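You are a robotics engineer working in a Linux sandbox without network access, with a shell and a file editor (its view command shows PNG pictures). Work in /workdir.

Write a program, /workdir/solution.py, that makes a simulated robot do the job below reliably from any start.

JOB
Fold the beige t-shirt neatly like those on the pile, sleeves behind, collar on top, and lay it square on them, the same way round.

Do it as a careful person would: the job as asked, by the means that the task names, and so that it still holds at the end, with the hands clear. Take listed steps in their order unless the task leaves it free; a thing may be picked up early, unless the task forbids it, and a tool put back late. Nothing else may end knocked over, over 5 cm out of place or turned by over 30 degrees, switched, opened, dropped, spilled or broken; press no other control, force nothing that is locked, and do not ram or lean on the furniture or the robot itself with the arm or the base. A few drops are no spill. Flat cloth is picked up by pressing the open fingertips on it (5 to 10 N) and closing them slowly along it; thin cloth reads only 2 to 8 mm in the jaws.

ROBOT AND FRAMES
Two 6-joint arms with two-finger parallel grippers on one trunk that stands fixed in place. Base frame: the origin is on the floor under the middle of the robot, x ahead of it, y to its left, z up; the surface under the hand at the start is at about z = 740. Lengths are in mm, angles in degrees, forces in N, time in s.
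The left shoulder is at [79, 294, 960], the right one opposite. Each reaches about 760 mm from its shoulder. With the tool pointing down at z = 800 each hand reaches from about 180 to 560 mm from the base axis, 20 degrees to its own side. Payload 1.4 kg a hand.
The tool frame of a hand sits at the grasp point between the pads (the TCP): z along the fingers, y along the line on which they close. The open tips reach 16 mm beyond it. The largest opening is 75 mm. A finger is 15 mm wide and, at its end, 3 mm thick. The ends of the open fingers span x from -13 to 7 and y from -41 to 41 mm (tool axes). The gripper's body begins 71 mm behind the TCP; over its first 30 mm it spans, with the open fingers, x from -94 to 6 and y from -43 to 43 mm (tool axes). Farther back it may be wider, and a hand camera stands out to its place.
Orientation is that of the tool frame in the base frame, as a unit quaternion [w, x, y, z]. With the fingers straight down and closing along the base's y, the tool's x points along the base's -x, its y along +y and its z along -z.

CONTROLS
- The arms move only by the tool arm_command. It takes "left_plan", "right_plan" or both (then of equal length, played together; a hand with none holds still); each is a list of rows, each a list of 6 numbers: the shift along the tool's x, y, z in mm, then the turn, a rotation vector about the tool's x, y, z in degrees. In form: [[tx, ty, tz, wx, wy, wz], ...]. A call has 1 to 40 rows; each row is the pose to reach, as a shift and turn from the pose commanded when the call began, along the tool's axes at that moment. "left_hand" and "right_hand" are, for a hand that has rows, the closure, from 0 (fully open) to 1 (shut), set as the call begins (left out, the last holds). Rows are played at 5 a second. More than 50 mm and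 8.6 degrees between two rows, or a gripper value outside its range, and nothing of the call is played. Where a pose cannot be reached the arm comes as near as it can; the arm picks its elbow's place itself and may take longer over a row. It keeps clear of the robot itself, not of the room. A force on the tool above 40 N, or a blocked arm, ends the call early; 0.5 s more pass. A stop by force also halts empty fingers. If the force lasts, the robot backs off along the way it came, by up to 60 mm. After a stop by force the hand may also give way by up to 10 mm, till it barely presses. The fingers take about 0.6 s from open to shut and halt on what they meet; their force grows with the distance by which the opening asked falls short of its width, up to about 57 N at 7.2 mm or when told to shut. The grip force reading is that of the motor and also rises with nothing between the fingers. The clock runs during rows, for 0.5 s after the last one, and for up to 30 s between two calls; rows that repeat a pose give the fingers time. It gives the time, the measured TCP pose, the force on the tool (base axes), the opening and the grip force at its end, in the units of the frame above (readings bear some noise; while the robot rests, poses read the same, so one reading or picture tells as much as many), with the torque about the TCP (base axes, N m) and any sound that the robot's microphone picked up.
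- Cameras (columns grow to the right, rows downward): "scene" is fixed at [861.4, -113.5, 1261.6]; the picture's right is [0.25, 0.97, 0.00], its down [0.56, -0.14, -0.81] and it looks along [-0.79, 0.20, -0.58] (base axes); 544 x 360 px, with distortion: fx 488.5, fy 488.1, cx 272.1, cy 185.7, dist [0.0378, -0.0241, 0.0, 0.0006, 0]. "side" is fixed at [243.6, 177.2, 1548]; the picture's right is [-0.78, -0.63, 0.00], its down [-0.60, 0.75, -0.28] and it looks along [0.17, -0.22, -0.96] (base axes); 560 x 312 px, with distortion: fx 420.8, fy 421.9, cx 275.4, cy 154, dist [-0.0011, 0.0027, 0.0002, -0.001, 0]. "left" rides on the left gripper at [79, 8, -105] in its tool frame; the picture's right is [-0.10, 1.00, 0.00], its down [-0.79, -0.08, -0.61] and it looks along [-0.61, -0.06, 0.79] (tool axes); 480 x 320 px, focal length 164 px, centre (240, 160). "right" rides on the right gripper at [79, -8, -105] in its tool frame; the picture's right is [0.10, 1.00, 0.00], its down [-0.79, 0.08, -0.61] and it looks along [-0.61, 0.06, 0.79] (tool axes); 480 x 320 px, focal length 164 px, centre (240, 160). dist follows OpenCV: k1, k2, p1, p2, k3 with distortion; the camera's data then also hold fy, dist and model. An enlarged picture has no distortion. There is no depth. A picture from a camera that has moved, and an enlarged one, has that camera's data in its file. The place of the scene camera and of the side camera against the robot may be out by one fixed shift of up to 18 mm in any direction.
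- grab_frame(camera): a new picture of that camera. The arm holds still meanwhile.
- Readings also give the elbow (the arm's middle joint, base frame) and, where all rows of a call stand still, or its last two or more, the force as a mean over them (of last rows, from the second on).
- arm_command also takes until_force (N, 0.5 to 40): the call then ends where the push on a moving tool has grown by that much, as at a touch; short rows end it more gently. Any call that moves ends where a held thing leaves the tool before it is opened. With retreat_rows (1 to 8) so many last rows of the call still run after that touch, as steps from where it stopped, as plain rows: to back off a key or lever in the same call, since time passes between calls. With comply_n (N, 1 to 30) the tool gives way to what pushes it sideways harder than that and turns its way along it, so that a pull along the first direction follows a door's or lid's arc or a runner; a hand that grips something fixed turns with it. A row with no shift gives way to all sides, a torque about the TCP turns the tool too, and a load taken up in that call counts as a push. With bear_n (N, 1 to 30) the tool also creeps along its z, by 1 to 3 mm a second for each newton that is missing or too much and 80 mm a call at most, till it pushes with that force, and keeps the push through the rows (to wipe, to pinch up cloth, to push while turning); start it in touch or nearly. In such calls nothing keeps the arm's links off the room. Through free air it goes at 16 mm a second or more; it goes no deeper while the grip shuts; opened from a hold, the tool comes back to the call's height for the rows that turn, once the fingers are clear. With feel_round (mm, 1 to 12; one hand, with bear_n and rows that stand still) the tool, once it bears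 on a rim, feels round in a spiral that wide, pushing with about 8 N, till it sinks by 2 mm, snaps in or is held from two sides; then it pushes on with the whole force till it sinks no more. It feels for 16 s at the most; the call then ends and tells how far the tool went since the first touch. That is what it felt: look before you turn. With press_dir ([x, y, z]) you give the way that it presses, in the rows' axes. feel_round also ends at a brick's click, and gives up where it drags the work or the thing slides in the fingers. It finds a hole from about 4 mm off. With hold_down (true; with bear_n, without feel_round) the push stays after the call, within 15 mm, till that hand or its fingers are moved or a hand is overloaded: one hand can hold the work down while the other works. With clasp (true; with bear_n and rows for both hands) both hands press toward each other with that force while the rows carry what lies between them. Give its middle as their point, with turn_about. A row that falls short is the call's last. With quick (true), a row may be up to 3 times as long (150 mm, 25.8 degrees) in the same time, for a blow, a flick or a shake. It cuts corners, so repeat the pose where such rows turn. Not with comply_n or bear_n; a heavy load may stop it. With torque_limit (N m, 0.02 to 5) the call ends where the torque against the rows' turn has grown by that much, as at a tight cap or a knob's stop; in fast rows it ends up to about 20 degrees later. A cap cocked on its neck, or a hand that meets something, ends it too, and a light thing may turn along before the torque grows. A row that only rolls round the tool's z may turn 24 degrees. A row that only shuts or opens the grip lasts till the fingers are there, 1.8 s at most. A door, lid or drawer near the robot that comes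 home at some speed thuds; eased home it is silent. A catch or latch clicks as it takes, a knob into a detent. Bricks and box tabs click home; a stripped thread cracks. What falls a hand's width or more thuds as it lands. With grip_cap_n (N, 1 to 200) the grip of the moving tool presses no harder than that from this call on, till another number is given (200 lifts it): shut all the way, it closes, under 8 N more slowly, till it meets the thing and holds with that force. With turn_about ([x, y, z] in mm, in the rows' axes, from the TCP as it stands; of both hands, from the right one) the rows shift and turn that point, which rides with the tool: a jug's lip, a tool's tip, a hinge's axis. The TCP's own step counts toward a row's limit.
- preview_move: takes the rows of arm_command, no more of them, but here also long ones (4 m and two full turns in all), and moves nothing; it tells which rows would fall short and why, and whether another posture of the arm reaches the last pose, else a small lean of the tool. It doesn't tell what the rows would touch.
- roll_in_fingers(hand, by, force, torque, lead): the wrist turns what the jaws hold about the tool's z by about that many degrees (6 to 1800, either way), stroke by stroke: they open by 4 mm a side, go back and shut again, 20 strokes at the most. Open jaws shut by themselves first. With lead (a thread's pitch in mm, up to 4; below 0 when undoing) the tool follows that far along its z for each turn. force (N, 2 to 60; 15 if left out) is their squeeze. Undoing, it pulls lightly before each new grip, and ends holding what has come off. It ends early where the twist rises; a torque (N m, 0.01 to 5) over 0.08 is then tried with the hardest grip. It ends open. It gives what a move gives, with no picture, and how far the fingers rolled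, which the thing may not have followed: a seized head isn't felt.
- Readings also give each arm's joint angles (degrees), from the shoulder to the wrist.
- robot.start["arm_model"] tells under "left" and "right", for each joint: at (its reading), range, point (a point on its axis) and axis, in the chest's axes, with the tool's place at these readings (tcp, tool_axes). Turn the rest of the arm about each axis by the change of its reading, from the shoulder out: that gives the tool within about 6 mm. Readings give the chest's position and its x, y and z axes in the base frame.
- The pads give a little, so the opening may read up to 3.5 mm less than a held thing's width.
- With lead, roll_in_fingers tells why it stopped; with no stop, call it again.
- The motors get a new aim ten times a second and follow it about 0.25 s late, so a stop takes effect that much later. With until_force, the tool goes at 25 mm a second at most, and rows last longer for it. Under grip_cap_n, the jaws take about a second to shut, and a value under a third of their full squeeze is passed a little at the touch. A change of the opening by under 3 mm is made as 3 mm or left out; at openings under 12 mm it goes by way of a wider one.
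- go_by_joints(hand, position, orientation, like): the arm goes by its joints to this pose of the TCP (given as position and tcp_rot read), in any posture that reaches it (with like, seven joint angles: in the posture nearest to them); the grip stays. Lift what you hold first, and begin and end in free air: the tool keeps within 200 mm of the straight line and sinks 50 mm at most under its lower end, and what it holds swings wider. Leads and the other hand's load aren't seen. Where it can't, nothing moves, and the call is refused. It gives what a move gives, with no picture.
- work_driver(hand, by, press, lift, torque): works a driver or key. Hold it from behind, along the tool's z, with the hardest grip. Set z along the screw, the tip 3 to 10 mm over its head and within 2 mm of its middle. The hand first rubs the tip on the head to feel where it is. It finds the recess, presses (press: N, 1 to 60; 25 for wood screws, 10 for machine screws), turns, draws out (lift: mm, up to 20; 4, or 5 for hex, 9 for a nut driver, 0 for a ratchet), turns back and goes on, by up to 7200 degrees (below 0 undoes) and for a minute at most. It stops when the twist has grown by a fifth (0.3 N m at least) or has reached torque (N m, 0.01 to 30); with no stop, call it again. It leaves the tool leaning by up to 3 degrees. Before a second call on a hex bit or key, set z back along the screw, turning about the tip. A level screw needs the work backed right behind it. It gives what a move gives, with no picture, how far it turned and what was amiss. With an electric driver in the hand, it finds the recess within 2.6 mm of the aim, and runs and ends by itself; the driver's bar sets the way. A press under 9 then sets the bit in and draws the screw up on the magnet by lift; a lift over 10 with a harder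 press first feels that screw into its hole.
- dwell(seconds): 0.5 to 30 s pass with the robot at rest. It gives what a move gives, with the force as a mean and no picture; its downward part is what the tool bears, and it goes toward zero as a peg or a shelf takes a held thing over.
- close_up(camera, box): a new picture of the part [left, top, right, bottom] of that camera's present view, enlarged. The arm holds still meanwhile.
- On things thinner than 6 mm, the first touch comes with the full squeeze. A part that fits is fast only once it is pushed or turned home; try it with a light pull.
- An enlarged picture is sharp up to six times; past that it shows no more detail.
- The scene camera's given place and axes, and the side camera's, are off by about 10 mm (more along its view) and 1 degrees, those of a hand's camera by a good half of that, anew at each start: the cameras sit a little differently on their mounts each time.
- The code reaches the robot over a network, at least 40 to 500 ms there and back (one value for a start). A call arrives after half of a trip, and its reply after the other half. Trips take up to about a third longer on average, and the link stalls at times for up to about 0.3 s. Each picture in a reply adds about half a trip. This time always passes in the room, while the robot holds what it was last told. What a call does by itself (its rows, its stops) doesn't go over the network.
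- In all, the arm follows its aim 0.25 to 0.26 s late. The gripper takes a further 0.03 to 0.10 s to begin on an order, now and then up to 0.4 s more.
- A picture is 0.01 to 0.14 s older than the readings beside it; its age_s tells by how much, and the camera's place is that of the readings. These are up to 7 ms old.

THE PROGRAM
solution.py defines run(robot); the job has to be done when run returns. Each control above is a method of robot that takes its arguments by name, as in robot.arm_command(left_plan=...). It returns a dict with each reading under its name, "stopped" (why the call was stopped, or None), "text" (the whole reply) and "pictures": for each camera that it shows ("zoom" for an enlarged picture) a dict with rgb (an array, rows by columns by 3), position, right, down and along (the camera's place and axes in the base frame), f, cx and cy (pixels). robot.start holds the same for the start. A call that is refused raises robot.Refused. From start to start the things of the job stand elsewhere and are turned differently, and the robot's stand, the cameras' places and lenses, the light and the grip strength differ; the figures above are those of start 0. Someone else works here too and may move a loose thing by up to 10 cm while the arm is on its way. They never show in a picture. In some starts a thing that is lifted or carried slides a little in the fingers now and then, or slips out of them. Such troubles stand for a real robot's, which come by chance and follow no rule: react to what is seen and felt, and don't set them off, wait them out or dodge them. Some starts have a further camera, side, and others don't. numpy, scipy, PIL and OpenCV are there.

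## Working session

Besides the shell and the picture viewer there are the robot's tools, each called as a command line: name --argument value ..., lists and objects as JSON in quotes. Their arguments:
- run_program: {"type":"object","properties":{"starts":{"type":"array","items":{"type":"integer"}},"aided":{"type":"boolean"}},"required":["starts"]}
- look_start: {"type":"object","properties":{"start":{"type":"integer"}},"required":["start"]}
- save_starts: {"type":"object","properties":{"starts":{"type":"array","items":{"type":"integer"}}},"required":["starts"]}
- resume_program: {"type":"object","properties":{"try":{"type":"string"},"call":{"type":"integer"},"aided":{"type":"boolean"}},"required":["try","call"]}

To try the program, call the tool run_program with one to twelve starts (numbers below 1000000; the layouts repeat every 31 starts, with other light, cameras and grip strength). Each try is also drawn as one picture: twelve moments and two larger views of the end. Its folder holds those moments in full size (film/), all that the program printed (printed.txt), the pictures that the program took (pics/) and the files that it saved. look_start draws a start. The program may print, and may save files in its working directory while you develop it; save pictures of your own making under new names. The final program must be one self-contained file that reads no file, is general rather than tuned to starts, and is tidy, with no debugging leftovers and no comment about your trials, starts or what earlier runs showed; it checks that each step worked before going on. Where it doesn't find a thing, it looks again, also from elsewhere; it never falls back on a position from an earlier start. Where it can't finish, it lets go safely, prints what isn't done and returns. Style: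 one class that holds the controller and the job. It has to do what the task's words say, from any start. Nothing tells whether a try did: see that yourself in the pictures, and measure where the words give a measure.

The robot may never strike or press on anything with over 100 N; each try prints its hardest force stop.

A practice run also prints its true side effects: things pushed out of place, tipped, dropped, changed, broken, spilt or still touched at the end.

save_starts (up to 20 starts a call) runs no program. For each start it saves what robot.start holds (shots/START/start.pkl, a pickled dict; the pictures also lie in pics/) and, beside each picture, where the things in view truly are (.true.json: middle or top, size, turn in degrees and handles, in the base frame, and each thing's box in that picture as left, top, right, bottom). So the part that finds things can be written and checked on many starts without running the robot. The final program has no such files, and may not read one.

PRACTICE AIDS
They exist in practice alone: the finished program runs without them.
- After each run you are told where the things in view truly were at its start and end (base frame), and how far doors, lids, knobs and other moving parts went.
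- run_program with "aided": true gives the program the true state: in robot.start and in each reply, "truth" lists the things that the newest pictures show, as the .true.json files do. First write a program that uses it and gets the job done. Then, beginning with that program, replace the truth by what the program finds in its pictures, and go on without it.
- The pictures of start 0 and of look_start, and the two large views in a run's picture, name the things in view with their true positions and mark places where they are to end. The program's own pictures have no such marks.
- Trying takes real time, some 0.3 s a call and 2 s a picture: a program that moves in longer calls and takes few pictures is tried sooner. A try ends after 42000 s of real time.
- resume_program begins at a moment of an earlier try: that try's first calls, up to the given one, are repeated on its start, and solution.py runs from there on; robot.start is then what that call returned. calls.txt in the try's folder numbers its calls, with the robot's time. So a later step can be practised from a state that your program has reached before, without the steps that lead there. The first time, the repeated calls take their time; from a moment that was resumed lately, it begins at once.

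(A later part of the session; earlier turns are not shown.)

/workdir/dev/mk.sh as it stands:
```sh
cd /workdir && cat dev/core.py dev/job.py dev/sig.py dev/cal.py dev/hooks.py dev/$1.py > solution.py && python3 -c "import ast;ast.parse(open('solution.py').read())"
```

```bash
cd /workdir && cat dev/e20.py dev/hooks.py dev/sig.py dev/lg.sh dev/grid.py; head -c 1500 dev/cal.py
```

```text
STARTS=[33,35,38,39,41,42,43,44,45,48,50,61]
def run(robot):
    b=Dev(robot); i=[k%31 for k in STARTS].index(which(robot)) if which(robot) in [k%31 for k in STARTS] else int(robot.start['left_position'][0]*10)%12
    half=dict(low=[12,18][i%2]); side=dict(ahead=[8,-12][(i//2)%2]); flip=dict(apex=[130,150][(i//4+i)%2],shift=[0,-12][(i//3)%2])
    b.note('VARIANT',half,side,flip)
    try:
        b.calibrate(); b.find_pile(); b.park(); b.mark('start')
        b.fold_hem_up(**half); b.mark('half')
        b.fold_left_side(**side); b.find_pile(); b.mark('left')
        b.draw_onto_pile(); b.mark('drawn')
        b.turn_onto_pile(**flip); b.check_result(); b.finish(); b.mark('end')
    except Exception as e:
        import traceback; b.note(traceback.format_exc())

import pickle,time
np.set_printoptions(precision=1,suppress=True,linewidth=220,legacy='1.25')
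LOG=open('log.txt','w')
class Dev(ShirtFolder):
    n=0; truth=None; npic=0; peeks=True
    def note(s,*a): print(f"[{s.n} t={s.reading['t']:.0f}]",*a,file=LOG,flush=True)
    def command(s,**k):
        super().command(**k); s.n+=1; r=s.reading
        ex=[l for l in r['text'].split('\n') if l and not l.startswith(('left_','right_','chest','t:','left joints allow','right joints allow','stops so far'))]
        if ex or r['stopped']: s.note('   ..',r['stopped'],ex)
    def grab(s,cam):
        r=s.robot.grab_frame(camera=cam); s.n+=1
        if 'truth' in r and any(t['name']=='beige t-shirt' for t in r['truth']): s.truth=r['truth']
        P=[t['centre'][:2] for t in r.get('truth',[]) if t['name'].startswith('folded') and t['centre'][2]>765]
        if P and P!=getattr(s,'P',None): s.P=P; s.note('PILEAT',P)
        return r['pictures'][cam]
    def snap(s,hand): return s.view_of(hand,s.grab(hand))
    def save(s,name,rgb):
        s.npic+=1; cv2.imwrite(f'd{s.npic:02d}_{name}.png',rgb[:,:,::-1])
    def peek(s,tag,hands):
        if s.peeks:
            for h in hands:
                if h in s.robot.start['pictures']: s.save(tag+'_'+h,s.grab(h)['rgb'])
    def tell(s,tag):
        if s.truth is None: return
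        T=[t for t in s.truth if t['name']=='beige t-shirt'][0]; f=lambda p:local(s.shirt,np.array(p)).round().astype(int).tolist()
        s.note('TRUTH',tag,'hemR,hemL,cuffL,cuffR',[f(p) for p in T['own_corners']],'neck',f(T['neck']),'top',T['top_z']-TABLE)
        if tag=='final':
            P=max([t for t in s.truth if t['name'].startswith('folded')] or [None],key=lambda t:t and t['centre'][2])
            if P: s.note('ONPILE',[local(np.r_[P['centre'][:2],P['yaw']+90],np.array(p)).round().astype(int).tolist() for p in T['corners']+[T['neck']]],T['top_z']-782)
    def mosaic(s,views,frame,us,vs,height=5):
        grid=place(frame,0,0,height)+np.dstack(np.meshgrid(us,vs,indexing='ij'))@turn(Z,frame[2]).T[:2]
        im=np.zeros(grid.shape,np.uint8); best=np.zeros(grid.shape[:2])
        for v in views:
            p,R=s.camera(v); sp=np.float32(s.pixels(v,(grid-p)@R.T)-.5)
            ok=cv2.remap(np.float32(s.clear_of_gripper(v)),sp[...,0],sp[...,1],cv2.INTER_LINEAR)>.99; d=np.linalg.norm(grid-p,axis=2); w=ok*((p[2]-TABLE)/d)**4/d**2
            c=cv2.remap(v['rgb'],sp[...,0],sp[...,1],cv2.INTER_CUBIC); im[w>best]=c[w>best]; best=np.maximum(w,best)
        if len(frame)>3:
            m=np.abs(shape_gap(frame,grid.reshape(-1,3)).reshape(im.shape[:2]))<.55; m&=(np.add.outer(np.arange(len(us)),np.arange(len(vs)))%8<3); im[m]=(0,255,0)
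        return im
    def picture(s,tag,views):
        s.views[tag]=views; s.tell(tag)
        s.save('top_'+tag,s.mosaic(views,s.shirt,np.arange(480,max(-30,s.shirt[7]-50),-1),np.arange(290 if tag=='half' else 130,-290,-1),6 if s.shirt[7]<0 else 12))
    views={}; marks={}
    def state(s): return pickle.loads(pickle.dumps({k:getattr(s,k,None) for k in ('sent','error','stated_mount','mount','colours','shirt','pile','pile_top','n')}))
    def mark(s,tag):
        s.marks[tag]=s.state(); s.note('MARK',tag); pickle.dump((s.marks,s.views),open('state.pkl','wb'))
    def preset(s):
        c=CAL[which(s.robot)]; s.error={h:np.array(e) for h,e in c['error'].items()}; s.mount={h:tuple(map(np.array,m)) for h,m in c['mount'].items()}
        s.colours=c['colours']; s.shirt=np.array(c['shirt']); s.go({h:s.parked(h) for h in HANDS})
def pick(robot,table,default=None): return table.get(which(robot),default)
def _zoom(s,hand,pts):
    v=s.snap(hand); p,R=s.camera(v); px=s.pixels(v,(pts-p)@R.T); lo,hi=np.clip(px.min(0),0,[470,310]),np.clip(px.max(0),10,[480,320])
    z=s.robot.close_up(camera=hand,box=[int(lo[0]),int(lo[1]),int(hi[0]),int(hi[1])])['pictures']['zoom']; s.n+=1
    return v,z,p,s.camera_of(z)[1]@s.camera_of(v)[1].T@R
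def _finish(s):
    pile=s.shirt=s.pile.copy(); s.pile=None
    box=np.array([place(pile,u,v,h) for u in(175,470) for v in(-135,135) for h in(0,75)])
    s.go({'right':s.viewpoint('right',place(pile,315,0,60),pile[2]-90,380)},opening=OPEN)
    v,z,p,R=_zoom(s,'right',box); s.views['final']=[v]; s.tell('final')
    us,vs=np.arange(475,165,-.8),np.arange(145,-145,-.8)
    grid=place(pile,0,0,66)+np.dstack(np.meshgrid(us,vs,indexing='ij'))@turn(Z,pile[2]).T[:2]
    sp=np.float32(s.pixels(z,(grid-p)@R.T)-.5); im=cv2.remap(z['rgb'],sp[...,0],sp[...,1],cv2.INTER_LINEAR)
    cv2.rectangle(im,(int((145-94.5)/.8),int((475-429.5)/.8)),(int((145+94.5)/.8),int((475-200.5)/.8)),(0,255,0),1); s.save('final',im)
    s.pile=pile; s.park()
Dev.finish=_finish
SIG= {(342.9, 195.5, 953.2): 0, (301.0, 252.4, 1006.8): 1, (353.0, 177.9, 952.9): 2, (344.6, 254.4, 988.1): 3, (316.4, 116.3, 953.1): 4, (267.3, 53.7, 953.3): 5, (297.7, 260.2, 991.2): 6, (255.0, 99.2, 1010.5): 7, (310.9, 118.5, 953.4): 8, (344.8, 196.3, 952.8): 9, (294.0, 156.9, 1023.6): 10, (296.8, 152.3, 1007.6): 11, (349.7, 183.6, 953.8): 12, (266.2, 74.0, 1012.4): 13, (344.2, 200.4, 978.6): 14, (293.7, 165.6, 1017.5): 15, (285.8, 177.0, 997.2): 16, (321.2, 229.1, 1019.6): 17, (326.3, 68.8, 954.2): 18, (342.4, 197.6, 974.9): 19, (338.5, 205.6, 952.3): 20, (353.9, 184.1, 952.5): 21, (257.8, 91.4, 995.2): 22, (270.8, 53.2, 952.9): 23, (358.6, 168.8, 953.5): 24, (324.3, 226.8, 997.0): 25, (312.2, 123.3, 953.6): 26, (355.9, 174.3, 953.4): 27, (300.3, 150.4, 1022.5): 28, (335.2, 214.1, 952.4): 29, (267.3, 50.2, 953.1): 30}
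def which(robot): return SIG.get(tuple(robot.start['left_position']))
PILE= {0: [522.0, -326.0, 10.0], 1: [508.0, -275.0, 9.0], 2: [543.0, -331.0, -6.0], 3: [482.0, -295.0, 9.0], 5: [478.0, -476.0, 17.0], 6: [487.0, -283.0, 2.0], 7: [482.0, -474.0, 11.0], 8: [471.0, -392.0, 9.0], 9: [471.0, -390.0, 4.0], 10: [463.0, -370.0, 7.0], 11: [499.0, -330.0, 19.0], 12: [506.0, -359.0, 19.0], 13: [498.0, -443.0, 24.0], 14: [467.0, -370.0, 16.0], 15: [519.0, -383.0, 28.0], 16: [551.0, -345.0, 5.0], 17: [489.0, -321.0, 26.0], 18: [487.0, -465.0, 5.0], 19: [546.0, -358.0, 18.0], 20: [496.0, -330.0, 8.0], 21: [481.0, -375.0, 3.0], 22: [473.0, -506.0, -2.0], 23: [551.0, -476.0, -10.0], 24: [509.0, -355.0, 9.0], 25: [551.0, -290.0, 20.0], 26: [473.0, -386.0, 11.0], 27: [576.0, -368.0, 3.0], 28: [524.0, -404.0, 7.0], 29: [502.0, -347.0, 18.0], 30: [502.0, -456.0, 29.0], 4: [515, -498, -4]}
# lg.sh run pattern starts...
r=$1; p=$2; shift; shift
for k in "$@"; do echo "== $k"; grep -hE "$p" /workdir/runs/0${r}_start$k/log.txt | sed 's/\[[0-9]* t=[0-9]*\] //; s/array//g; s/hand out of reach, approached as far as the arm can//; s/\([0-9]\.[0-9]\)[0-9]*/\1/g; s/  */ /g' | cut -c1-190; done
# grid.py run scale tags starts : one column a start, one row a tag
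import sys,glob,cv2,numpy as np
run,sc,tags,starts=int(sys.argv[1]),float(sys.argv[2]),sys.argv[3].split(','),sys.argv[4].split(',')
rows=[]
for t in tags:
    ims=[]
    for k in starts:
        f=sorted(glob.glob(f'/workdir/runs/{run:03d}_start{k}/d*_{t}.png')); im=cv2.imread(f[-1]) if f else np.zeros((20,20,3),np.uint8)
        im=cv2.resize(im,None,fx=sc,fy=sc,interpolation=cv2.INTER_AREA); cv2.putText(im,k,(2,12),0,.45,(0,255,255),1); ims.append(im)
    rows.append(ims)
w=max(i.shape[1] for r in rows for i in r)+2
cv2.imwrite('/workdir/dev/'+(sys.argv[5] if len(sys.argv)>5 else 'a')+'.png',np.vstack([np.hstack([np.pad(i,((0,max(j.shape[0] for j in r)-i.shape[0]+2),(0,w-i.shape[1]),(0,0))) for i in r]) for r in rows]))
CAL={0: {'error': {'right': [-0.21, -0.202, 1.027, -0.543, 0.561, -1.03, -0.018, 0.207, -4.503, -2.717, -0.631, 2.069, -2.129, 3.044, -4.541, 1.018, 0.99, 0.09, -2.173, -1.608], 'left': [0.682, -1.763, 2.572, 1.391, -1.183, 1.487, 0.45, 0.289, 4.502, -0.996, 0.068, 3.359, 2.129, 0.583, -5.149, -1.16, -7.066, 0.975, 2.605, 2.271]}, 'mount': {'right': [[83.14, -9.343, -124.421], [[0.097661, 0.995232, 0.001771], [-0.786606, 0.078396, -0.612522], [-0.609763, 0.058383, 0.790537]]], 'left': [[73.449, 8.055, -114.586], [[-0.092712, 0.995711, 0.000739], [-0.786857, -0.072824, -0.612769], [-0.610054, -0.057432, 0.790263]]]}, 'colours': {'right': [0.14, 132.297, 0.095, 0.192], 'left': [0.136, 146.805, 0.092, 0.167]}, 'shirt': [263.53, -9.53, 15.83, 400.0, 400.0, 400.0, 400.0, -100.0]}, 1: {'error': {'right': [-1.345, -0.873, 0.882, 5.413, -1.321, 0.75, -0.63, 1.431, 11.975, -6.736, 2.089, 3.394, 4.249, -4.891, -5.032, 5.109, -7.426, -1.718, -0.359, -3.016], 'left': [0.097, -2.023, 3.054, -6.257, -1.116, 3.384, -0.165, 0.533, -11.98, 2.833, 8.54, -3.954, -4.255,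 -2.139, -0.408, 0.614, 1.769, -4.236, -2.297, 1.615]}, 'mount': {'right': [[80.176, -7.271, -122.878], [[0.100962, 0.994908, 0.001841], [-0.785086, 0.080839, -0.614108], [-0.611163, 0.060534, 0.789252]]], 'left': [[82.544, 13.676, -119.608], [[-0.096097, 0.995395, -0.001049], [-0.786724, -0.076558, -0.612374], [-0.6097, -0.057956, 0.790545]]]}, 'colours': {'right': [0.17, 121.475, 0.138, 0.226], 'left': [0.148, 143.191, 0.11, 0.
```

```bash
cd /workdir && sh dev/mk.sh e20 && echo built
```

```text
built
```

run_program --starts '[33,35,38,39,41,42,43,44,45,48,50,61]' --aided true

```text
start 33: the program ran to its end; ended at 274 s after 142 calls; force stops 0; side effects: none; picture: runs/023_start33/film.png
truly, at the start (base frame, mm): beige t-shirt middle [494.0, 53.0, 742.0], its own corners (two of the hem, then the upper outer ends) [[315.0, -168.0, 742.0], [227.0, 153.0, 742.0], [538.0, 327.0, 743.0], [671.0, -160.0, 743.0]], the middle of its top edge [690.0, 107.0, 742.0], 100% lying open; folded beige t-shirt middle [543.0, -331.0, 771.0], turned -96.0 degrees; folded beige t-shirt middle [546.0, -327.0, 750.0], turned -99.0 degrees; water pan middle [230.0, 458.0, 772.0], turned -75.0 degrees; side handle middle [444.0, 470.0, 762.0], turned -75.0 degrees; lid knob middle [343.0, 499.0, 757.0], turned -75.0 degrees; handle rest middle [438.0, 494.0, 750.0], turned -75.0 degrees; side handle middle [431.0, 518.0, 762.0], turned -75.0 degrees
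truly, at the end (base frame, mm): beige t-shirt middle [533.0, -327.0, 795.0], its own corners (two of the hem, then the upper outer ends) [[614.0, -308.0, 792.0], [579.0, -393.0, 802.0], [540.0, -300.0, 796.0], [565.0, -377.0, 782.0]], the middle of its top edge [649.0, -342.0, 783.0], 31% lying open; water pan middle [230.0, 458.0, 772.0], turned -75.0 degrees; lid knob middle [343.0, 499.0, 757.0], turned -75.0 degrees; fire door middle [148.0, 594.0, 784.0], turned -75.0 degrees; side handle middle [444.0, 470.0, 762.0], turned -75.0 degrees; side handle middle [431.0, 518.0, 762.0], turned -75.0 degrees; handle rest middle [438.0, 494.0, 750.0], turned -75.0 degrees; smoker lid middle [349.0, 646.0, 775.0], turned -75.0 degrees; folded beige t-shirt middle [543.0, -331.0, 771.0], turned -96.0 degrees; folded beige t-shirt middle [546.0, -327.0, 750.0], turned -99.0 degrees; parts stand middle [123.0, 678.0, 763.0], turned -75.0 degrees

start 35: the program ran to its end; ended at 230 s after 145 calls; force stops 0; side effects: none; picture: runs/023_start35/film.png
truly, at the start (base frame, mm): beige t-shirt middle [459.0, -53.0, 742.0], its own corners (two of the hem, then the upper outer ends) [[279.0, -274.0, 742.0], [191.0, 47.0, 742.0], [503.0, 221.0, 743.0], [636.0, -266.0, 743.0]], the middle of its top edge [654.0, 1.0, 742.0], 100% lying open; side handle middle [409.0, 364.0, 762.0], turned -75.0 degrees; water pan middle [194.0, 352.0, 772.0], turned -75.0 degrees; lid knob middle [307.0, 393.0, 757.0], turned -75.0 degrees; handle rest middle [402.0, 388.0, 750.0], turned -75.0 degrees; side handle middle [396.0, 412.0, 762.0], turned -75.0 degrees; folded beige t-shirt middle [515.0, -498.0, 771.0], turned -94.0 degrees; folded beige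 t-shirt middle [518.0, -493.0, 750.0], turned -96.0 degrees
truly, at the end (base frame, mm): beige t-shirt middle [511.0, -494.0, 796.0], its own corners (two of the hem, then the upper outer ends) [[593.0, -466.0, 791.0], [561.0, -560.0, 794.0], [538.0, -478.0, 787.0], [526.0, -546.0, 783.0]], the middle of its top edge [632.0, -495.0, 782.0], 29% lying open; lid knob middle [307.0, 393.0, 757.0], turned -75.0 degrees; water pan middle [194.0, 352.0, 772.0], turned -75.0 degrees; side handle middle [396.0, 412.0, 762.0], turned -75.0 degrees; smoker lid middle [314.0, 540.0, 775.0], turned -75.0 degrees; side handle middle [409.0, 364.0, 762.0], turned -75.0 degrees; fire door middle [112.0, 488.0, 784.0], turned -75.0 degrees; handle rest middle [402.0, 388.0, 750.0], turned -75.0 degrees; folded beige t-shirt middle [515.0, -498.0, 771.0], turned -94.0 degrees; parts stand middle [88.0, 572.0, 763.0], turned -75.0 degrees; folded beige t-shirt middle [518.0, -493.0, 750.0], turned -96.0 degrees; leaflet middle [606.0, 605.0, 873.0], turned -75.0 degrees

start 38: the program ran to its end; ended at 236 s after 148 calls; force stops 0; side effects: none; picture: runs/023_start38/film.png
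truly, at the start (base frame, mm): beige t-shirt middle [459.0, -53.0, 742.0], its own corners (two of the hem, then the upper outer ends) [[279.0, -274.0, 742.0], [191.0, 47.0, 742.0], [503.0, 221.0, 743.0], [636.0, -266.0, 743.0]], the middle of its top edge [654.0, 1.0, 742.0], 100% lying open; folded beige t-shirt middle [482.0, -474.0, 771.0], turned -79.0 degrees; folded beige t-shirt middle [482.0, -466.0, 750.0], turned -81.0 degrees; water pan middle [194.0, 352.0, 772.0], turned -75.0 degrees; side handle middle [409.0, 364.0, 762.0], turned -75.0 degrees; lid knob middle [307.0, 393.0, 757.0], turned -75.0 degrees; handle rest middle [402.0, 388.0, 750.0], turned -75.0 degrees; side handle middle [396.0, 412.0, 762.0], turned -75.0 degrees
truly, at the end (base frame, mm): beige t-shirt middle [472.0, -473.0, 794.0], its own corners (two of the hem, then the upper outer ends) [[541.0, -422.0, 787.0], [541.0, -551.0, 795.0], [509.0, -453.0, 787.0], [513.0, -505.0, 783.0]], the middle of its top edge [590.0, -449.0, 783.0], 32% lying open; water pan middle [194.0, 352.0, 772.0], turned -75.0 degrees; side handle middle [409.0, 364.0, 762.0], turned -75.0 degrees; handle rest middle [402.0, 388.0, 750.0], turned -75.0 degrees; folded beige t-shirt middle [482.0, -474.0, 771.0], turned -79.0 degrees; folded beige t-shirt middle [482.0, -466.0, 750.0], turned -81.0 degrees; parts stand middle [88.0, 572.0, 763.0], turned -75.0 degrees; leaflet middle [606.0, 605.0, 873.0], turned -75.0 degrees

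start 39: the program ran to its end; ended at 258 s after 148 calls; force stops 0; side effects: none; picture: runs/023_start39/film.png
truly, at the start (base frame, mm): beige t-shirt middle [459.0, 18.0, 742.0], its own corners (two of the hem, then the upper outer ends) [[279.0, -204.0, 742.0], [191.0, 118.0, 742.0], [503.0, 292.0, 743.0], [636.0, -195.0, 743.0]], the middle of its top edge [654.0, 72.0, 742.0], 100% lying open; side handle middle [409.0, 435.0, 762.0], turned -75.0 degrees; water pan middle [194.0, 423.0, 772.0], turned -75.0 degrees; lid knob middle [307.0, 464.0, 757.0], turned -75.0 degrees; handle rest middle [402.0, 459.0, 750.0], turned -75.0 degrees; side handle middle [396.0, 483.0, 762.0], turned -75.0 degrees
truly, at the end (base frame, mm): beige t-shirt middle [460.0, -394.0, 794.0], its own corners (two of the hem, then the upper outer ends) [[523.0, -327.0, 794.0], [513.0, -453.0, 803.0], [484.0, -385.0, 787.0], [497.0, -416.0, 783.0]], the middle of its top edge [580.0, -373.0, 783.0], 33% lying open; water pan middle [194.0, 423.0, 772.0], turned -75.0 degrees; lid knob middle [307.0, 464.0, 757.0], turned -75.0 degrees; side handle middle [409.0, 435.0, 762.0], turned -75.0 degrees; side handle middle [396.0, 483.0, 762.0], turned -75.0 degrees; fire door middle [112.0, 558.0, 784.0], turned -75.0 degrees; handle rest middle [402.0, 459.0, 750.0], turned -75.0 degrees; smoker lid middle [314.0, 611.0, 775.0], turned -75.0 degrees; folded beige t-shirt middle [471.0, -392.0, 771.0], turned -81.0 degrees; folded beige t-shirt middle [471.0, -384.0, 750.0], turned -84.0 degrees; parts stand middle [88.0, 642.0, 763.0], turned -75.0 degrees

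start 41: the program ran to its end; ended at 236 s after 148 calls; force stops 0; side effects: none; picture: runs/023_start41/film.png
truly, at the start (base frame, mm): beige t-shirt middle [459.0, 18.0, 742.0], its own corners (two of the hem, then the upper outer ends) [[279.0, -204.0, 742.0], [191.0, 118.0, 742.0], [503.0, 292.0, 743.0], [636.0, -195.0, 743.0]], the middle of its top edge [654.0, 72.0, 742.0], 100% lying open; folded beige t-shirt middle [463.0, -370.0, 771.0], turned -83.0 degrees; folded beige t-shirt middle [464.0, -362.0, 750.0], turned -85.0 degrees; water pan middle [194.0, 423.0, 772.0], turned -75.0 degrees; side handle middle [409.0, 435.0, 762.0], turned -75.0 degrees; lid knob middle [307.0, 464.0, 757.0], turned -75.0 degrees; handle rest middle [402.0, 459.0, 750.0], turned -75.0 degrees; side handle middle [396.0, 483.0, 762.0], turned -75.0 degrees
truly, at the end (base frame, mm): beige t-shirt middle [458.0, -385.0, 795.0], its own corners (two of the hem, then the upper outer ends) [[527.0, -340.0, 787.0], [524.0, -443.0, 798.0], [480.0, -359.0, 786.0], [498.0, -414.0, 782.0]], the middle of its top edge [579.0, -367.0, 783.0], 31% lying open; lid knob middle [307.0, 464.0, 757.0], turned -75.0 degrees; water pan middle [194.0, 423.0, 772.0], turned -75.0 degrees; side handle middle [409.0, 435.0, 762.0], turned -75.0 degrees; side handle middle [396.0, 483.0, 762.0], turned -75.0 degrees; handle rest middle [402.0, 459.0, 750.0], turned -75.0 degrees; fire door middle [112.0, 558.0, 784.0], turned -75.0 degrees; folded beige t-shirt middle [463.0, -370.0, 771.0], turned -83.0 degrees; smoker lid middle [314.0, 611.0, 775.0], turned -75.0 degrees; folded beige t-shirt middle [464.0, -362.0, 750.0], turned -85.0 degrees; parts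 stand middle [88.0, 642.0, 763.0], turned -75.0 degrees

start 42: the program ran to its end; ended at 250 s after 146 calls; force stops 0; side effects: none; picture: runs/023_start42/film.png
truly, at the start (base frame, mm): beige t-shirt middle [494.0, 53.0, 742.0], its own corners (two of the hem, then the upper outer ends) [[315.0, -168.0, 742.0], [227.0, 153.0, 742.0], [538.0, 327.0, 743.0], [671.0, -160.0, 743.0]], the middle of its top edge [690.0, 107.0, 742.0], 100% lying open; side handle middle [444.0, 470.0, 762.0], turned -75.0 degrees; lid knob middle [343.0, 499.0, 757.0], turned -75.0 degrees; water pan middle [230.0, 458.0, 772.0], turned -75.0 degrees; handle rest middle [438.0, 494.0, 750.0], turned -75.0 degrees; side handle middle [431.0, 518.0, 762.0], turned -75.0 degrees; folded beige t-shirt middle [499.0, -330.0, 771.0], turned -71.0 degrees; folded beige t-shirt middle [498.0, -320.0, 750.0], turned -73.0 degrees; smoker lid middle [349.0, 646.0, 775.0], turned -75.0 degrees
truly, at the end (base frame, mm): beige t-shirt middle [497.0, -334.0, 795.0], its own corners (two of the hem, then the upper outer ends) [[566.0, -284.0, 786.0], [592.0, -371.0, 798.0], [519.0, -296.0, 790.0], [530.0, -370.0, 785.0]], the middle of its top edge [608.0, -292.0, 781.0], 30% lying open; water pan middle [230.0, 458.0, 772.0], turned -75.0 degrees; lid knob middle [343.0, 499.0, 757.0], turned -75.0 degrees; side handle middle [444.0, 470.0, 762.0], turned -75.0 degrees; side handle middle [431.0, 518.0, 762.0], turned -75.0 degrees; fire door middle [148.0, 594.0, 784.0], turned -75.0 degrees; handle rest middle [438.0, 494.0, 750.0], turned -75.0 degrees; smoker lid middle [349.0, 646.0, 775.0], turned -75.0 degrees; folded beige t-shirt middle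 [499.0, -330.0, 771.0], turned -71.0 degrees; folded beige t-shirt middle [498.0, -320.0, 750.0], turned -73.0 degrees; parts stand middle [123.0, 678.0, 763.0], turned -75.0 degrees

start 43: the program ran to its end; ended at 289 s after 146 calls; force stops 0; side effects: none; picture: runs/023_start43/film.png
truly, at the start (base frame, mm): beige t-shirt middle [494.0, 53.0, 742.0], its own corners (two of the hem, then the upper outer ends) [[315.0, -168.0, 742.0], [227.0, 153.0, 742.0], [538.0, 327.0, 743.0], [671.0, -160.0, 743.0]], the middle of its top edge [690.0, 107.0, 742.0], 100% lying open; side handle middle [444.0, 470.0, 762.0], turned -75.0 degrees; water pan middle [230.0, 458.0, 772.0], turned -75.0 degrees; lid knob middle [343.0, 499.0, 757.0], turned -75.0 degrees; folded beige t-shirt middle [506.0, -359.0, 771.0], turned -71.0 degrees; folded beige t-shirt middle [505.0, -349.0, 750.0], turned -74.0 degrees; handle rest middle [438.0, 494.0, 750.0], turned -75.0 degrees; side handle middle [431.0, 518.0, 762.0], turned -75.0 degrees
truly, at the end (base frame, mm): beige t-shirt middle [503.0, -359.0, 794.0], its own corners (two of the hem, then the upper outer ends) [[569.0, -295.0, 783.0], [596.0, -398.0, 793.0], [524.0, -331.0, 787.0], [524.0, -390.0, 783.0]], the middle of its top edge [615.0, -315.0, 782.0], 31% lying open; water pan middle [230.0, 458.0, 772.0], turned -75.0 degrees; lid knob middle [343.0, 499.0, 757.0], turned -75.0 degrees; side handle middle [444.0, 470.0, 762.0], turned -75.0 degrees; side handle middle [431.0, 518.0, 762.0], turned -75.0 degrees; fire door middle [148.0, 594.0, 784.0], turned -75.0 degrees; handle rest middle [438.0, 494.0, 750.0], turned -75.0 degrees; folded beige t-shirt middle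 [506.0, -359.0, 771.0], turned -72.0 degrees; smoker lid middle [349.0, 646.0, 775.0], turned -75.0 degrees; folded beige t-shirt middle [505.0, -349.0, 750.0], turned -74.0 degrees; parts stand middle [123.0, 678.0, 763.0], turned -75.0 degrees

start 44: the program ran to its end; ended at 250 s after 148 calls; force stops 0; side effects: none; picture: runs/023_start44/film.png
truly, at the start (base frame, mm): beige t-shirt middle [459.0, -53.0, 742.0], its own corners (two of the hem, then the upper outer ends) [[279.0, -274.0, 742.0], [191.0, 47.0, 742.0], [503.0, 221.0, 743.0], [636.0, -266.0, 743.0]], the middle of its top edge [654.0, 1.0, 742.0], 100% lying open; side handle middle [409.0, 364.0, 762.0], turned -75.0 degrees; water pan middle [194.0, 352.0, 772.0], turned -75.0 degrees; lid knob middle [307.0, 393.0, 757.0], turned -75.0 degrees; handle rest middle [402.0, 388.0, 750.0], turned -75.0 degrees; side handle middle [396.0, 412.0, 762.0], turned -75.0 degrees; folded beige t-shirt middle [498.0, -443.0, 771.0], turned -66.0 degrees; folded beige t-shirt middle [498.0, -433.0, 750.0], turned -69.0 degrees; smoker lid middle [314.0, 540.0, 775.0], turned -75.0 degrees
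truly, at the end (base frame, mm): beige t-shirt middle [484.0, -444.0, 793.0], its own corners (two of the hem, then the upper outer ends) [[526.0, -391.0, 786.0], [560.0, -470.0, 798.0], [480.0, -409.0, 787.0], [516.0, -475.0, 783.0]], the middle of its top edge [596.0, -377.0, 783.0], 32% lying open; lid knob middle [307.0, 393.0, 757.0], turned -75.0 degrees; water pan middle [194.0, 352.0, 772.0], turned -75.0 degrees; smoker lid middle [314.0, 540.0, 775.0], turned -75.0 degrees; side handle middle [396.0, 412.0, 762.0], turned -75.0 degrees; side handle middle [409.0, 364.0, 762.0], turned -75.0 degrees; handle rest middle [402.0, 388.0, 750.0], turned -75.0 degrees; folded beige t-shirt middle [498.0, -443.0, 771.0], turned -66.0 degrees; folded beige t-shirt middle [498.0, -433.0, 750.0], turned -69.0 degrees; leaflet middle [606.0, 605.0, 873.0], turned -75.0 degrees

start 45: the program ran to its end; ended at 230 s after 148 calls; force stops 0; side effects: none; picture: runs/023_start45/film.png
truly, at the start (base frame, mm): beige t-shirt middle [459.0, 18.0, 742.0], its own corners (two of the hem, then the upper outer ends) [[279.0, -204.0, 742.0], [191.0, 118.0, 742.0], [503.0, 292.0, 743.0], [636.0, -195.0, 743.0]], the middle of its top edge [654.0, 72.0, 742.0], 100% lying open; folded beige t-shirt middle [467.0, -370.0, 771.0], turned -74.0 degrees; folded beige t-shirt middle [466.0, -360.0, 750.0], turned -77.0 degrees; side handle middle [409.0, 435.0, 762.0], turned -75.0 degrees; water pan middle [194.0, 423.0, 772.0], turned -75.0 degrees; lid knob middle [307.0, 464.0, 757.0], turned -75.0 degrees; handle rest middle [402.0, 459.0, 750.0], turned -75.0 degrees; side handle middle [396.0, 483.0, 762.0], turned -75.0 degrees
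truly, at the end (base frame, mm): beige t-shirt middle [459.0, -375.0, 796.0], its own corners (two of the hem, then the upper outer ends) [[510.0, -334.0, 799.0], [529.0, -404.0, 797.0], [480.0, -347.0, 787.0], [493.0, -405.0, 783.0]], the middle of its top edge [568.0, -344.0, 783.0], 30% lying open; lid knob middle [307.0, 464.0, 757.0], turned -75.0 degrees; water pan middle [194.0, 423.0, 772.0], turned -75.0 degrees; side handle middle [409.0, 435.0, 762.0], turned -75.0 degrees; side handle middle [396.0, 483.0, 762.0], turned -75.0 degrees; handle rest middle [402.0, 459.0, 750.0], turned -75.0 degrees; fire door middle [112.0, 558.0, 784.0], turned -75.0 degrees; smoker lid middle [314.0, 611.0, 775.0], turned -75.0 degrees; folded beige t-shirt middle [467.0, -370.0, 771.0], turned -74.0 degrees; folded beige t-shirt middle [466.0, -360.0, 750.0], turned -77.0 degrees; parts stand middle [88.0, 642.0, 763.0], turned -75.0 degrees

start 48: the program ran to its end; ended at 240 s after 148 calls; force stops 0; side effects: none; picture: runs/023_start48/film.png
truly, at the start (base frame, mm): beige t-shirt middle [459.0, 89.0, 742.0], its own corners (two of the hem, then the upper outer ends) [[279.0, -133.0, 742.0], [191.0, 188.0, 742.0], [503.0, 363.0, 743.0], [636.0, -124.0, 743.0]], the middle of its top edge [654.0, 142.0, 742.0], 100% lying open; side handle middle [409.0, 505.0, 762.0], turned -75.0 degrees; lid knob middle [307.0, 535.0, 757.0], turned -75.0 degrees; handle rest middle [402.0, 530.0, 750.0], turned -75.0 degrees; side handle middle [396.0, 554.0, 762.0], turned -75.0 degrees; folded beige t-shirt middle [489.0, -321.0, 771.0], turned -64.0 degrees; water pan middle [194.0, 493.0, 772.0], turned -75.0 degrees; folded beige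 t-shirt middle [489.0, -312.0, 750.0], turned -67.0 degrees
truly, at the end (base frame, mm): beige t-shirt middle [484.0, -312.0, 797.0], its own corners (two of the hem, then the upper outer ends) [[515.0, -283.0, 787.0], [561.0, -316.0, 795.0], [480.0, -261.0, 801.0], [503.0, -360.0, 782.0]], the middle of its top edge [589.0, -251.0, 776.0], 28% lying open; water pan middle [194.0, 493.0, 772.0], turned -75.0 degrees; folded beige t-shirt middle [489.0, -321.0, 771.0], turned -64.0 degrees; folded beige t-shirt middle [489.0, -312.0, 750.0], turned -67.0 degrees; parts stand middle [88.0, 713.0, 763.0], turned -75.0 degrees

start 50: the program ran to its end; ended at 285 s after 146 calls; force stops 0; side effects: none; picture: runs/023_start50/film.png
truly, at the start (base frame, mm): beige t-shirt middle [494.0, 53.0, 742.0], its own corners (two of the hem, then the upper outer ends) [[315.0, -168.0, 742.0], [227.0, 153.0, 742.0], [538.0, 327.0, 743.0], [671.0, -160.0, 743.0]], the middle of its top edge [690.0, 107.0, 742.0], 100% lying open; water pan middle [230.0, 458.0, 772.0], turned -75.0 degrees; side handle middle [444.0, 470.0, 762.0], turned -75.0 degrees; lid knob middle [343.0, 499.0, 757.0], turned -75.0 degrees; handle rest middle [438.0, 494.0, 750.0], turned -75.0 degrees
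truly, at the end (base frame, mm): beige t-shirt middle [537.0, -361.0, 795.0], its own corners (two of the hem, then the upper outer ends) [[612.0, -303.0, 783.0], [608.0, -402.0, 795.0], [542.0, -320.0, 790.0], [582.0, -391.0, 782.0]], the middle of its top edge [650.0, -331.0, 783.0], 29% lying open; water pan middle [230.0, 458.0, 772.0], turned -75.0 degrees; side handle middle [444.0, 470.0, 762.0], turned -75.0 degrees; side handle middle [431.0, 518.0, 762.0], turned -75.0 degrees; fire door middle [148.0, 594.0, 784.0], turned -75.0 degrees; handle rest middle [438.0, 494.0, 750.0], turned -75.0 degrees; folded beige t-shirt middle [546.0, -358.0, 771.0], turned -72.0 degrees; folded beige t-shirt middle [546.0, -349.0, 750.0], turned -75.0 degrees; parts stand middle [123.0, 678.0, 763.0], turned -75.0 degrees

start 61: the program ran to its end; ended at 295 s after 147 calls; force stops 0; side effects: none; picture: runs/023_start61/film.png
truly, at the start (base frame, mm): beige t-shirt middle [459.0, -53.0, 742.0], its own corners (two of the hem, then the upper outer ends) [[279.0, -274.0, 742.0], [191.0, 47.0, 742.0], [503.0, 221.0, 743.0], [636.0, -266.0, 743.0]], the middle of its top edge [654.0, 1.0, 742.0], 100% lying open; folded beige t-shirt middle [502.0, -456.0, 771.0], turned -61.0 degrees; folded beige t-shirt middle [504.0, -449.0, 750.0], turned -63.0 degrees; water pan middle [194.0, 352.0, 772.0], turned -75.0 degrees; side handle middle [409.0, 364.0, 762.0], turned -75.0 degrees; lid knob middle [307.0, 393.0, 757.0], turned -75.0 degrees
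truly, at the end (base frame, mm): beige t-shirt middle [503.0, -457.0, 793.0], its own corners (two of the hem, then the upper outer ends) [[537.0, -386.0, 789.0], [565.0, -440.0, 795.0], [483.0, -432.0, 787.0], [507.0, -484.0, 783.0]], the middle of its top edge [601.0, -380.0, 771.0], 32% lying open; lid knob middle [307.0, 393.0, 757.0], turned -75.0 degrees; water pan middle [194.0, 352.0, 772.0], turned -75.0 degrees; smoker lid middle [314.0, 540.0, 775.0], turned -75.0 degrees; fire door middle [112.0, 488.0, 784.0], turned -75.0 degrees; side handle middle [396.0, 412.0, 762.0], turned -75.0 degrees; side handle middle [409.0, 364.0, 762.0], turned -75.0 degrees; handle rest middle [402.0, 388.0, 750.0], turned -75.0 degrees; parts stand middle [88.0, 572.0, 763.0], turned -75.0 degrees; folded beige t-shirt middle [502.0, -456.0, 771.0], turned -61.0 degrees; folded beige t-shirt middle [504.0, -449.0, 750.0], turned -63.0 degrees; fire bowl middle [238.0, 753.0, 790.0], turned -75.0 degrees; leaflet middle [606.0, 605.0, 873.0], turned -75.0 degrees
```

```bash
cd /workdir && sh dev/lg.sh 23 "VARIANT|ONPILE|RESULT|Error|put" 33 35 38 39 41 42 43 44 45 48 50 61; python3 dev/grid.py 23 0.8 final 33,35,38,39,41,42 a;  python3 dev/grid.py 23 0.8 final 43,44,45,48,50,61 b
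```

```text
== 33
VARIANT {'low': 12} {'ahead': -12} {'apex': 150, 'shift': 0}
put [319.6 -69.3] 71.2 2.2 27 32.6
RESULT [107.4 85.1 99.2 99.5 202. ] 381 [22 8] 93.0
ONPILE [[-104, -104], [77, -95], [113, 91], [-110, 97], [107, 0]] 44.0
== 35
VARIANT {'low': 18} {'ahead': -12} {'apex': 130, 'shift': 0}
put [317.5 -71. ] 64.0 4.0 33 32.0
RESULT [ 55.6 103.7 93.2 96.9 208.8] 347 [28 8] 91.0
ONPILE [[-99, -63], [95, -99], [117, 92], [-99, 97], [117, 11]] 56.0
== 38
VARIANT {'low': 12} {'ahead': 8} {'apex': 130, 'shift': 0}
put [317.4 -65.2] 63.6 3.5 39 32.6
RESULT [ 66.6 108.5 95.5 99.1 199.3] 307 [18 8] 95.0
ONPILE [[-121, -65], [82, -113], [106, 104], [-115, 92], [111, 4]] 38.0
== 39
VARIANT {'low': 18} {'ahead': 8} {'apex': 150, 'shift': 0}
put [316.4 -70.3] 65.1 4.6 18 32.3
RESULT [105. 105.9 91.4 103.3 200.3] 413 [16 6] 98.0
ONPILE [[-110, -94], [92, -102], [106, 103], [-118, 95], [111, 2]] 41.0
== 41
VARIANT {'low': 18} {'ahead': 8} {'apex': 130, 'shift': -12}
put [302.1 -69.5] 62.1 5.2 15 32.5
RESULT [ 84.7 115. 77.2 82.9 206.3] 343 [ 24 -10] 95.0
ONPILE [[-97, -104], [96, -115], [109, 88], [-113, 73], [116, -11]] 47.0
== 42
VARIANT {'low': 18} {'ahead': 8} {'apex': 130, 'shift': -12}
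put [302.3 -68. ] 63.2 3.8 21 32.5
RESULT [ 99.7 102.1 95.2 88.4 209.8] 394 [26 0] 97.0
ONPILE [[-94, -95], [92, -98], [111, 92], [-107, 93], [115, 0]] 44.0
== 43
VARIANT {'low': 18} {'ahead': 8} {'apex': 150, 'shift': -12}
put [302.9 -66.2] 64.0 3.6 24 32.8
RESULT [110.6 98.4 102.2 94.1 210.5] 373 [26 4] 97.0
ONPILE [[-91, -106], [103, -91], [112, 99], [-107, 96], [117, 8]] 39.0
== 44
VARIANT {'low': 18} {'ahead': 8} {'apex': 130, 'shift': -12}
put [311.8 -69.7] 73.5 2.6 39 26.7
RESULT [153.4 77.2 102.5 100.5 198.6] 363 [22 6] 92.0
ONPILE [[-83, -103], [122, -59], [109, 99], [-126, 99], [116, 20]] 35.0
== 45
VARIANT {'low': 18} {'ahead': 8} {'apex': 150, 'shift': -12}
put [301.6 -68.9] 64.0 4.2 18 32.4
RESULT [ 93.1 106.3 101.2 92.2 207.1] 376 [22 2] 96.0
ONPILE [[-93, -97], [79, -109], [106, 93], [-105, 98], [104, -3]] 48.0
== 48
VARIANT {'low': 18} {'ahead': 8} {'apex': 150, 'shift': -12}
put [303.7 -67.6] 62.3 2.6 27 32.5
RESULT [101.4 84.7 101.1 93.2 206.8] 455 [34 6] 91.0
ONPILE [[-82, -81], [135, -36], [115, 97], [-106, 104], [121, 19]] 48.0
== 50
VARIANT {'low': 12} {'ahead': -12} {'apex': 130, 'shift': 0}
put [316.5 -71.1] 66.3 3.9 36 32.2
RESULT [ 87.5 98.2 91.4 91.9 206.4] 412 [16 2] 94.0
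ONPILE [[-102, -89], [83, -105], [106, 95], [-106, 90], [107, -6]] 39.0
== 61
VARIANT {'low': 12} {'ahead': 8} {'apex': 130, 'shift': 0}
put [319.4 -68.5] 74.9 4.4 39 14.1
RESULT [144.8 104.5 110.1 90.8 206.2] 373 [36 -2] 87.0
ONPILE [[-78, -109], [128, -71], [113, 97], [-112, 105], [123, 18]] 34.0
```

View /workdir/dev/a.png

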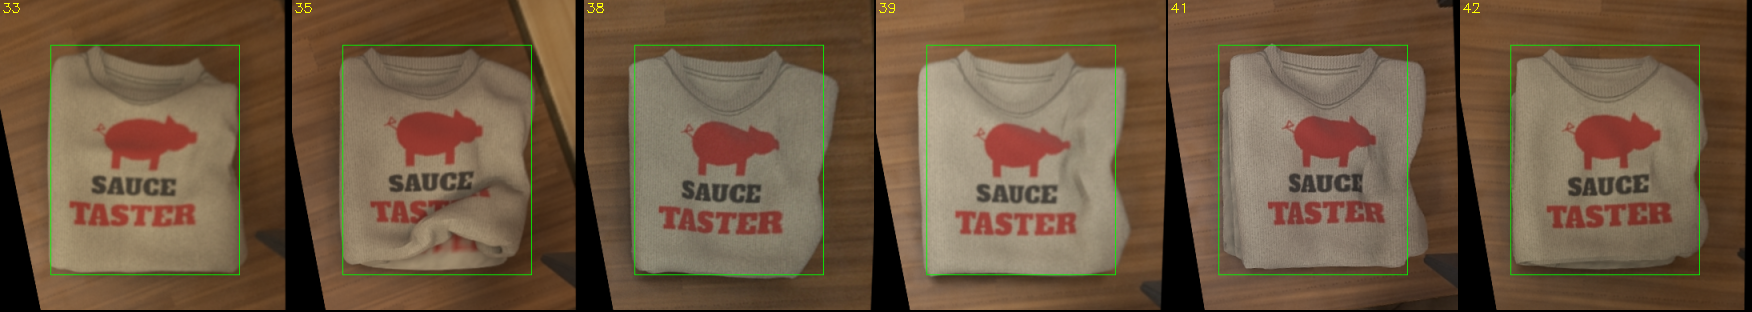

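View /workdir/dev/b.png

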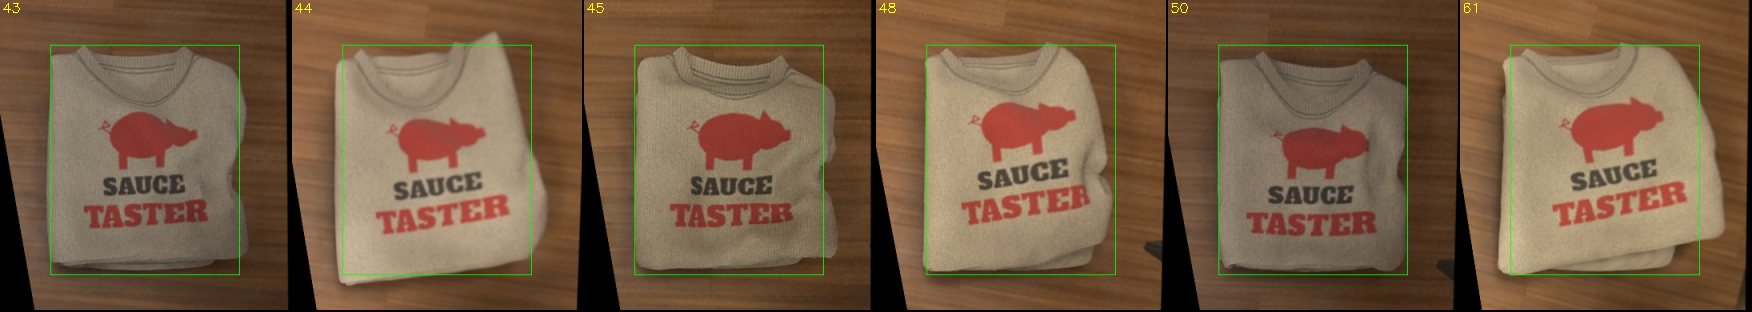

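```bash
cd /workdir && python3 dev/grid.py 23 0.5 top_half,top_left,top_drawn 33,35,38,39,41,42 a;  python3 dev/grid.py 23 0.5 top_half,top_left,top_drawn 43,44,45,48,50,61 b; sh dev/lg.sh 23 "line|dragged|cuff at|left edge|refit|pile " 35 44 48 61 43
```

```text
== 35
pile [ 168.2 -460.9 -4.8 93.2 92. 93.4 92.1 230.4] 414
line 302.6 0 171
refit [ 210.1 -118.6 15.5 400. 400. 400. 400. -100. ] 271
dragged 12.3 -2.0 -0.0
refit [ 209.8 -121.5 16.5 400. 400. 400. 400. 201.9] 255
refit [ 207.6 -120.9 17.9 400. 400. 79.6 64.1 204.1] 214
pile [ 167.9 -466. -4.1 93.3 92.2 93.4 92.2 230.1] 431
cuff at [390.8 243.1] body at [300.5 471.5] 21.9
left edge 334.2 260.5 near far 217.0 456.0 yaw -10.6
== 44
pile [ 192.2 -570.3 24.5 93.6 92.9 93.5 93. 228.7] 543
line 158.0 13.4 221
refit [ 159.4 -112.4 14.1 400. 400. 400. 400. -100. ] 321
dragged 104.7 -9.3 -2.1
refit [ 71.7 -142.5 18.3 400. 400. 400. 400. -100. ] 269
dragged 12.1 10.5 1.9
refit [ 71.8 -145. 18.2 400. 400. 400. 400. 192.3] 314
refit [ 69. -141.1 20.4 400. 400. 58.6 80.2 192.9] 320
pile [ 192.7 -571. 24.7 93.5 92.8 93.4 92.8 228.6] 530
cuff at [358.2 174.4] body at [376.3 417.3] -4.3
left edge 329.5 279.0 near far 211.0 454.0 yaw -10.6
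== 48
pile [ 185.2 -461.5 25.9 93.4 92.3 93.3 92.1 229.9] 454
line 158.0 3.1 231
refit [ 173. 12.4 14.6 400. 400. 400. 400. -100. ] 315
dragged 110.2 -4.9 -1.3
refit [ 71.4 -12.4 16.5 400. 400. 400. 400. -100. ] 251
dragged 5.7 9.8 0.5
refit [ 70.8 -12.5 16.3 400. 400. 400. 400. 193.7] 189
refit [ 71.5 -11.4 18.3 400. 400. 63.4 70.4 193.3] 250
pile [ 184.7 -460.3 25.7 93.4 92.3 93.3 92.1 229.9] 448
cuff at [363.6 165.8] body at [399.2 410.9] -7.3
left edge 337.3 257.0 near far 222.0 454.5 yaw -13.9
== 61
pile [ 215.5 -622.8 29.6 93.5 92.8 93.5 92.8 228.8] 477
line 158.0 3.5 201
refit [ 151.8 -136. 13.6 400. 400. 400. 400. -100. ] 320
dragged 81.2 -7.7 -1.6
refit [ 74. -159.7 16.5 400. 400. 400. 400. -100. ] 199
dragged -0.0 6.5 1.1
refit [ 74.5 -162.3 16.2 400. 400. 400. 400. 198. ] 236
refit [ 72.1 -155.1 16.9 400. 400. 61. 70.3 198.5] 276
pile [ 215.1 -622.5 29.5 93.6 92.7 93.5 92.7 229.1] 496
cuff at [355.2 164.9] body at [407.8 404.8] -12.5
left edge 338.5 278.0 near far 235.0 428.0 yaw -18.1
== 43
pile [ 170.4 -453.8 18.7 93.5 92.9 93.5 92.6 228. ] 467
line 158.0 4.6 186
refit [ 149.5 -28.6 16.7 400. 400. 400. 400. -100. ] 316
dragged 65.0 7.7 0.9
refit [ 88.7 -50.5 19.1 400. 400. 400. 400. -100. ] 287
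dragged 0.0 17.5 3.3
refit [ 91. -57.8 20.3 400. 400. 400. 400. 202.7] 284
refit [ 89.8 -59.6 22.7 400. 400. 70.4 71.9 203.4] 229
pile [ 169.8 -454.5 18.7 93.4 92.7 93.5 92.6 228.6] 479
cuff at [369.2 177.5] body at [360.5 422.7] 3.9
left edge 343.8 264.0 near far 227.0 464.5 yaw -9.1
```

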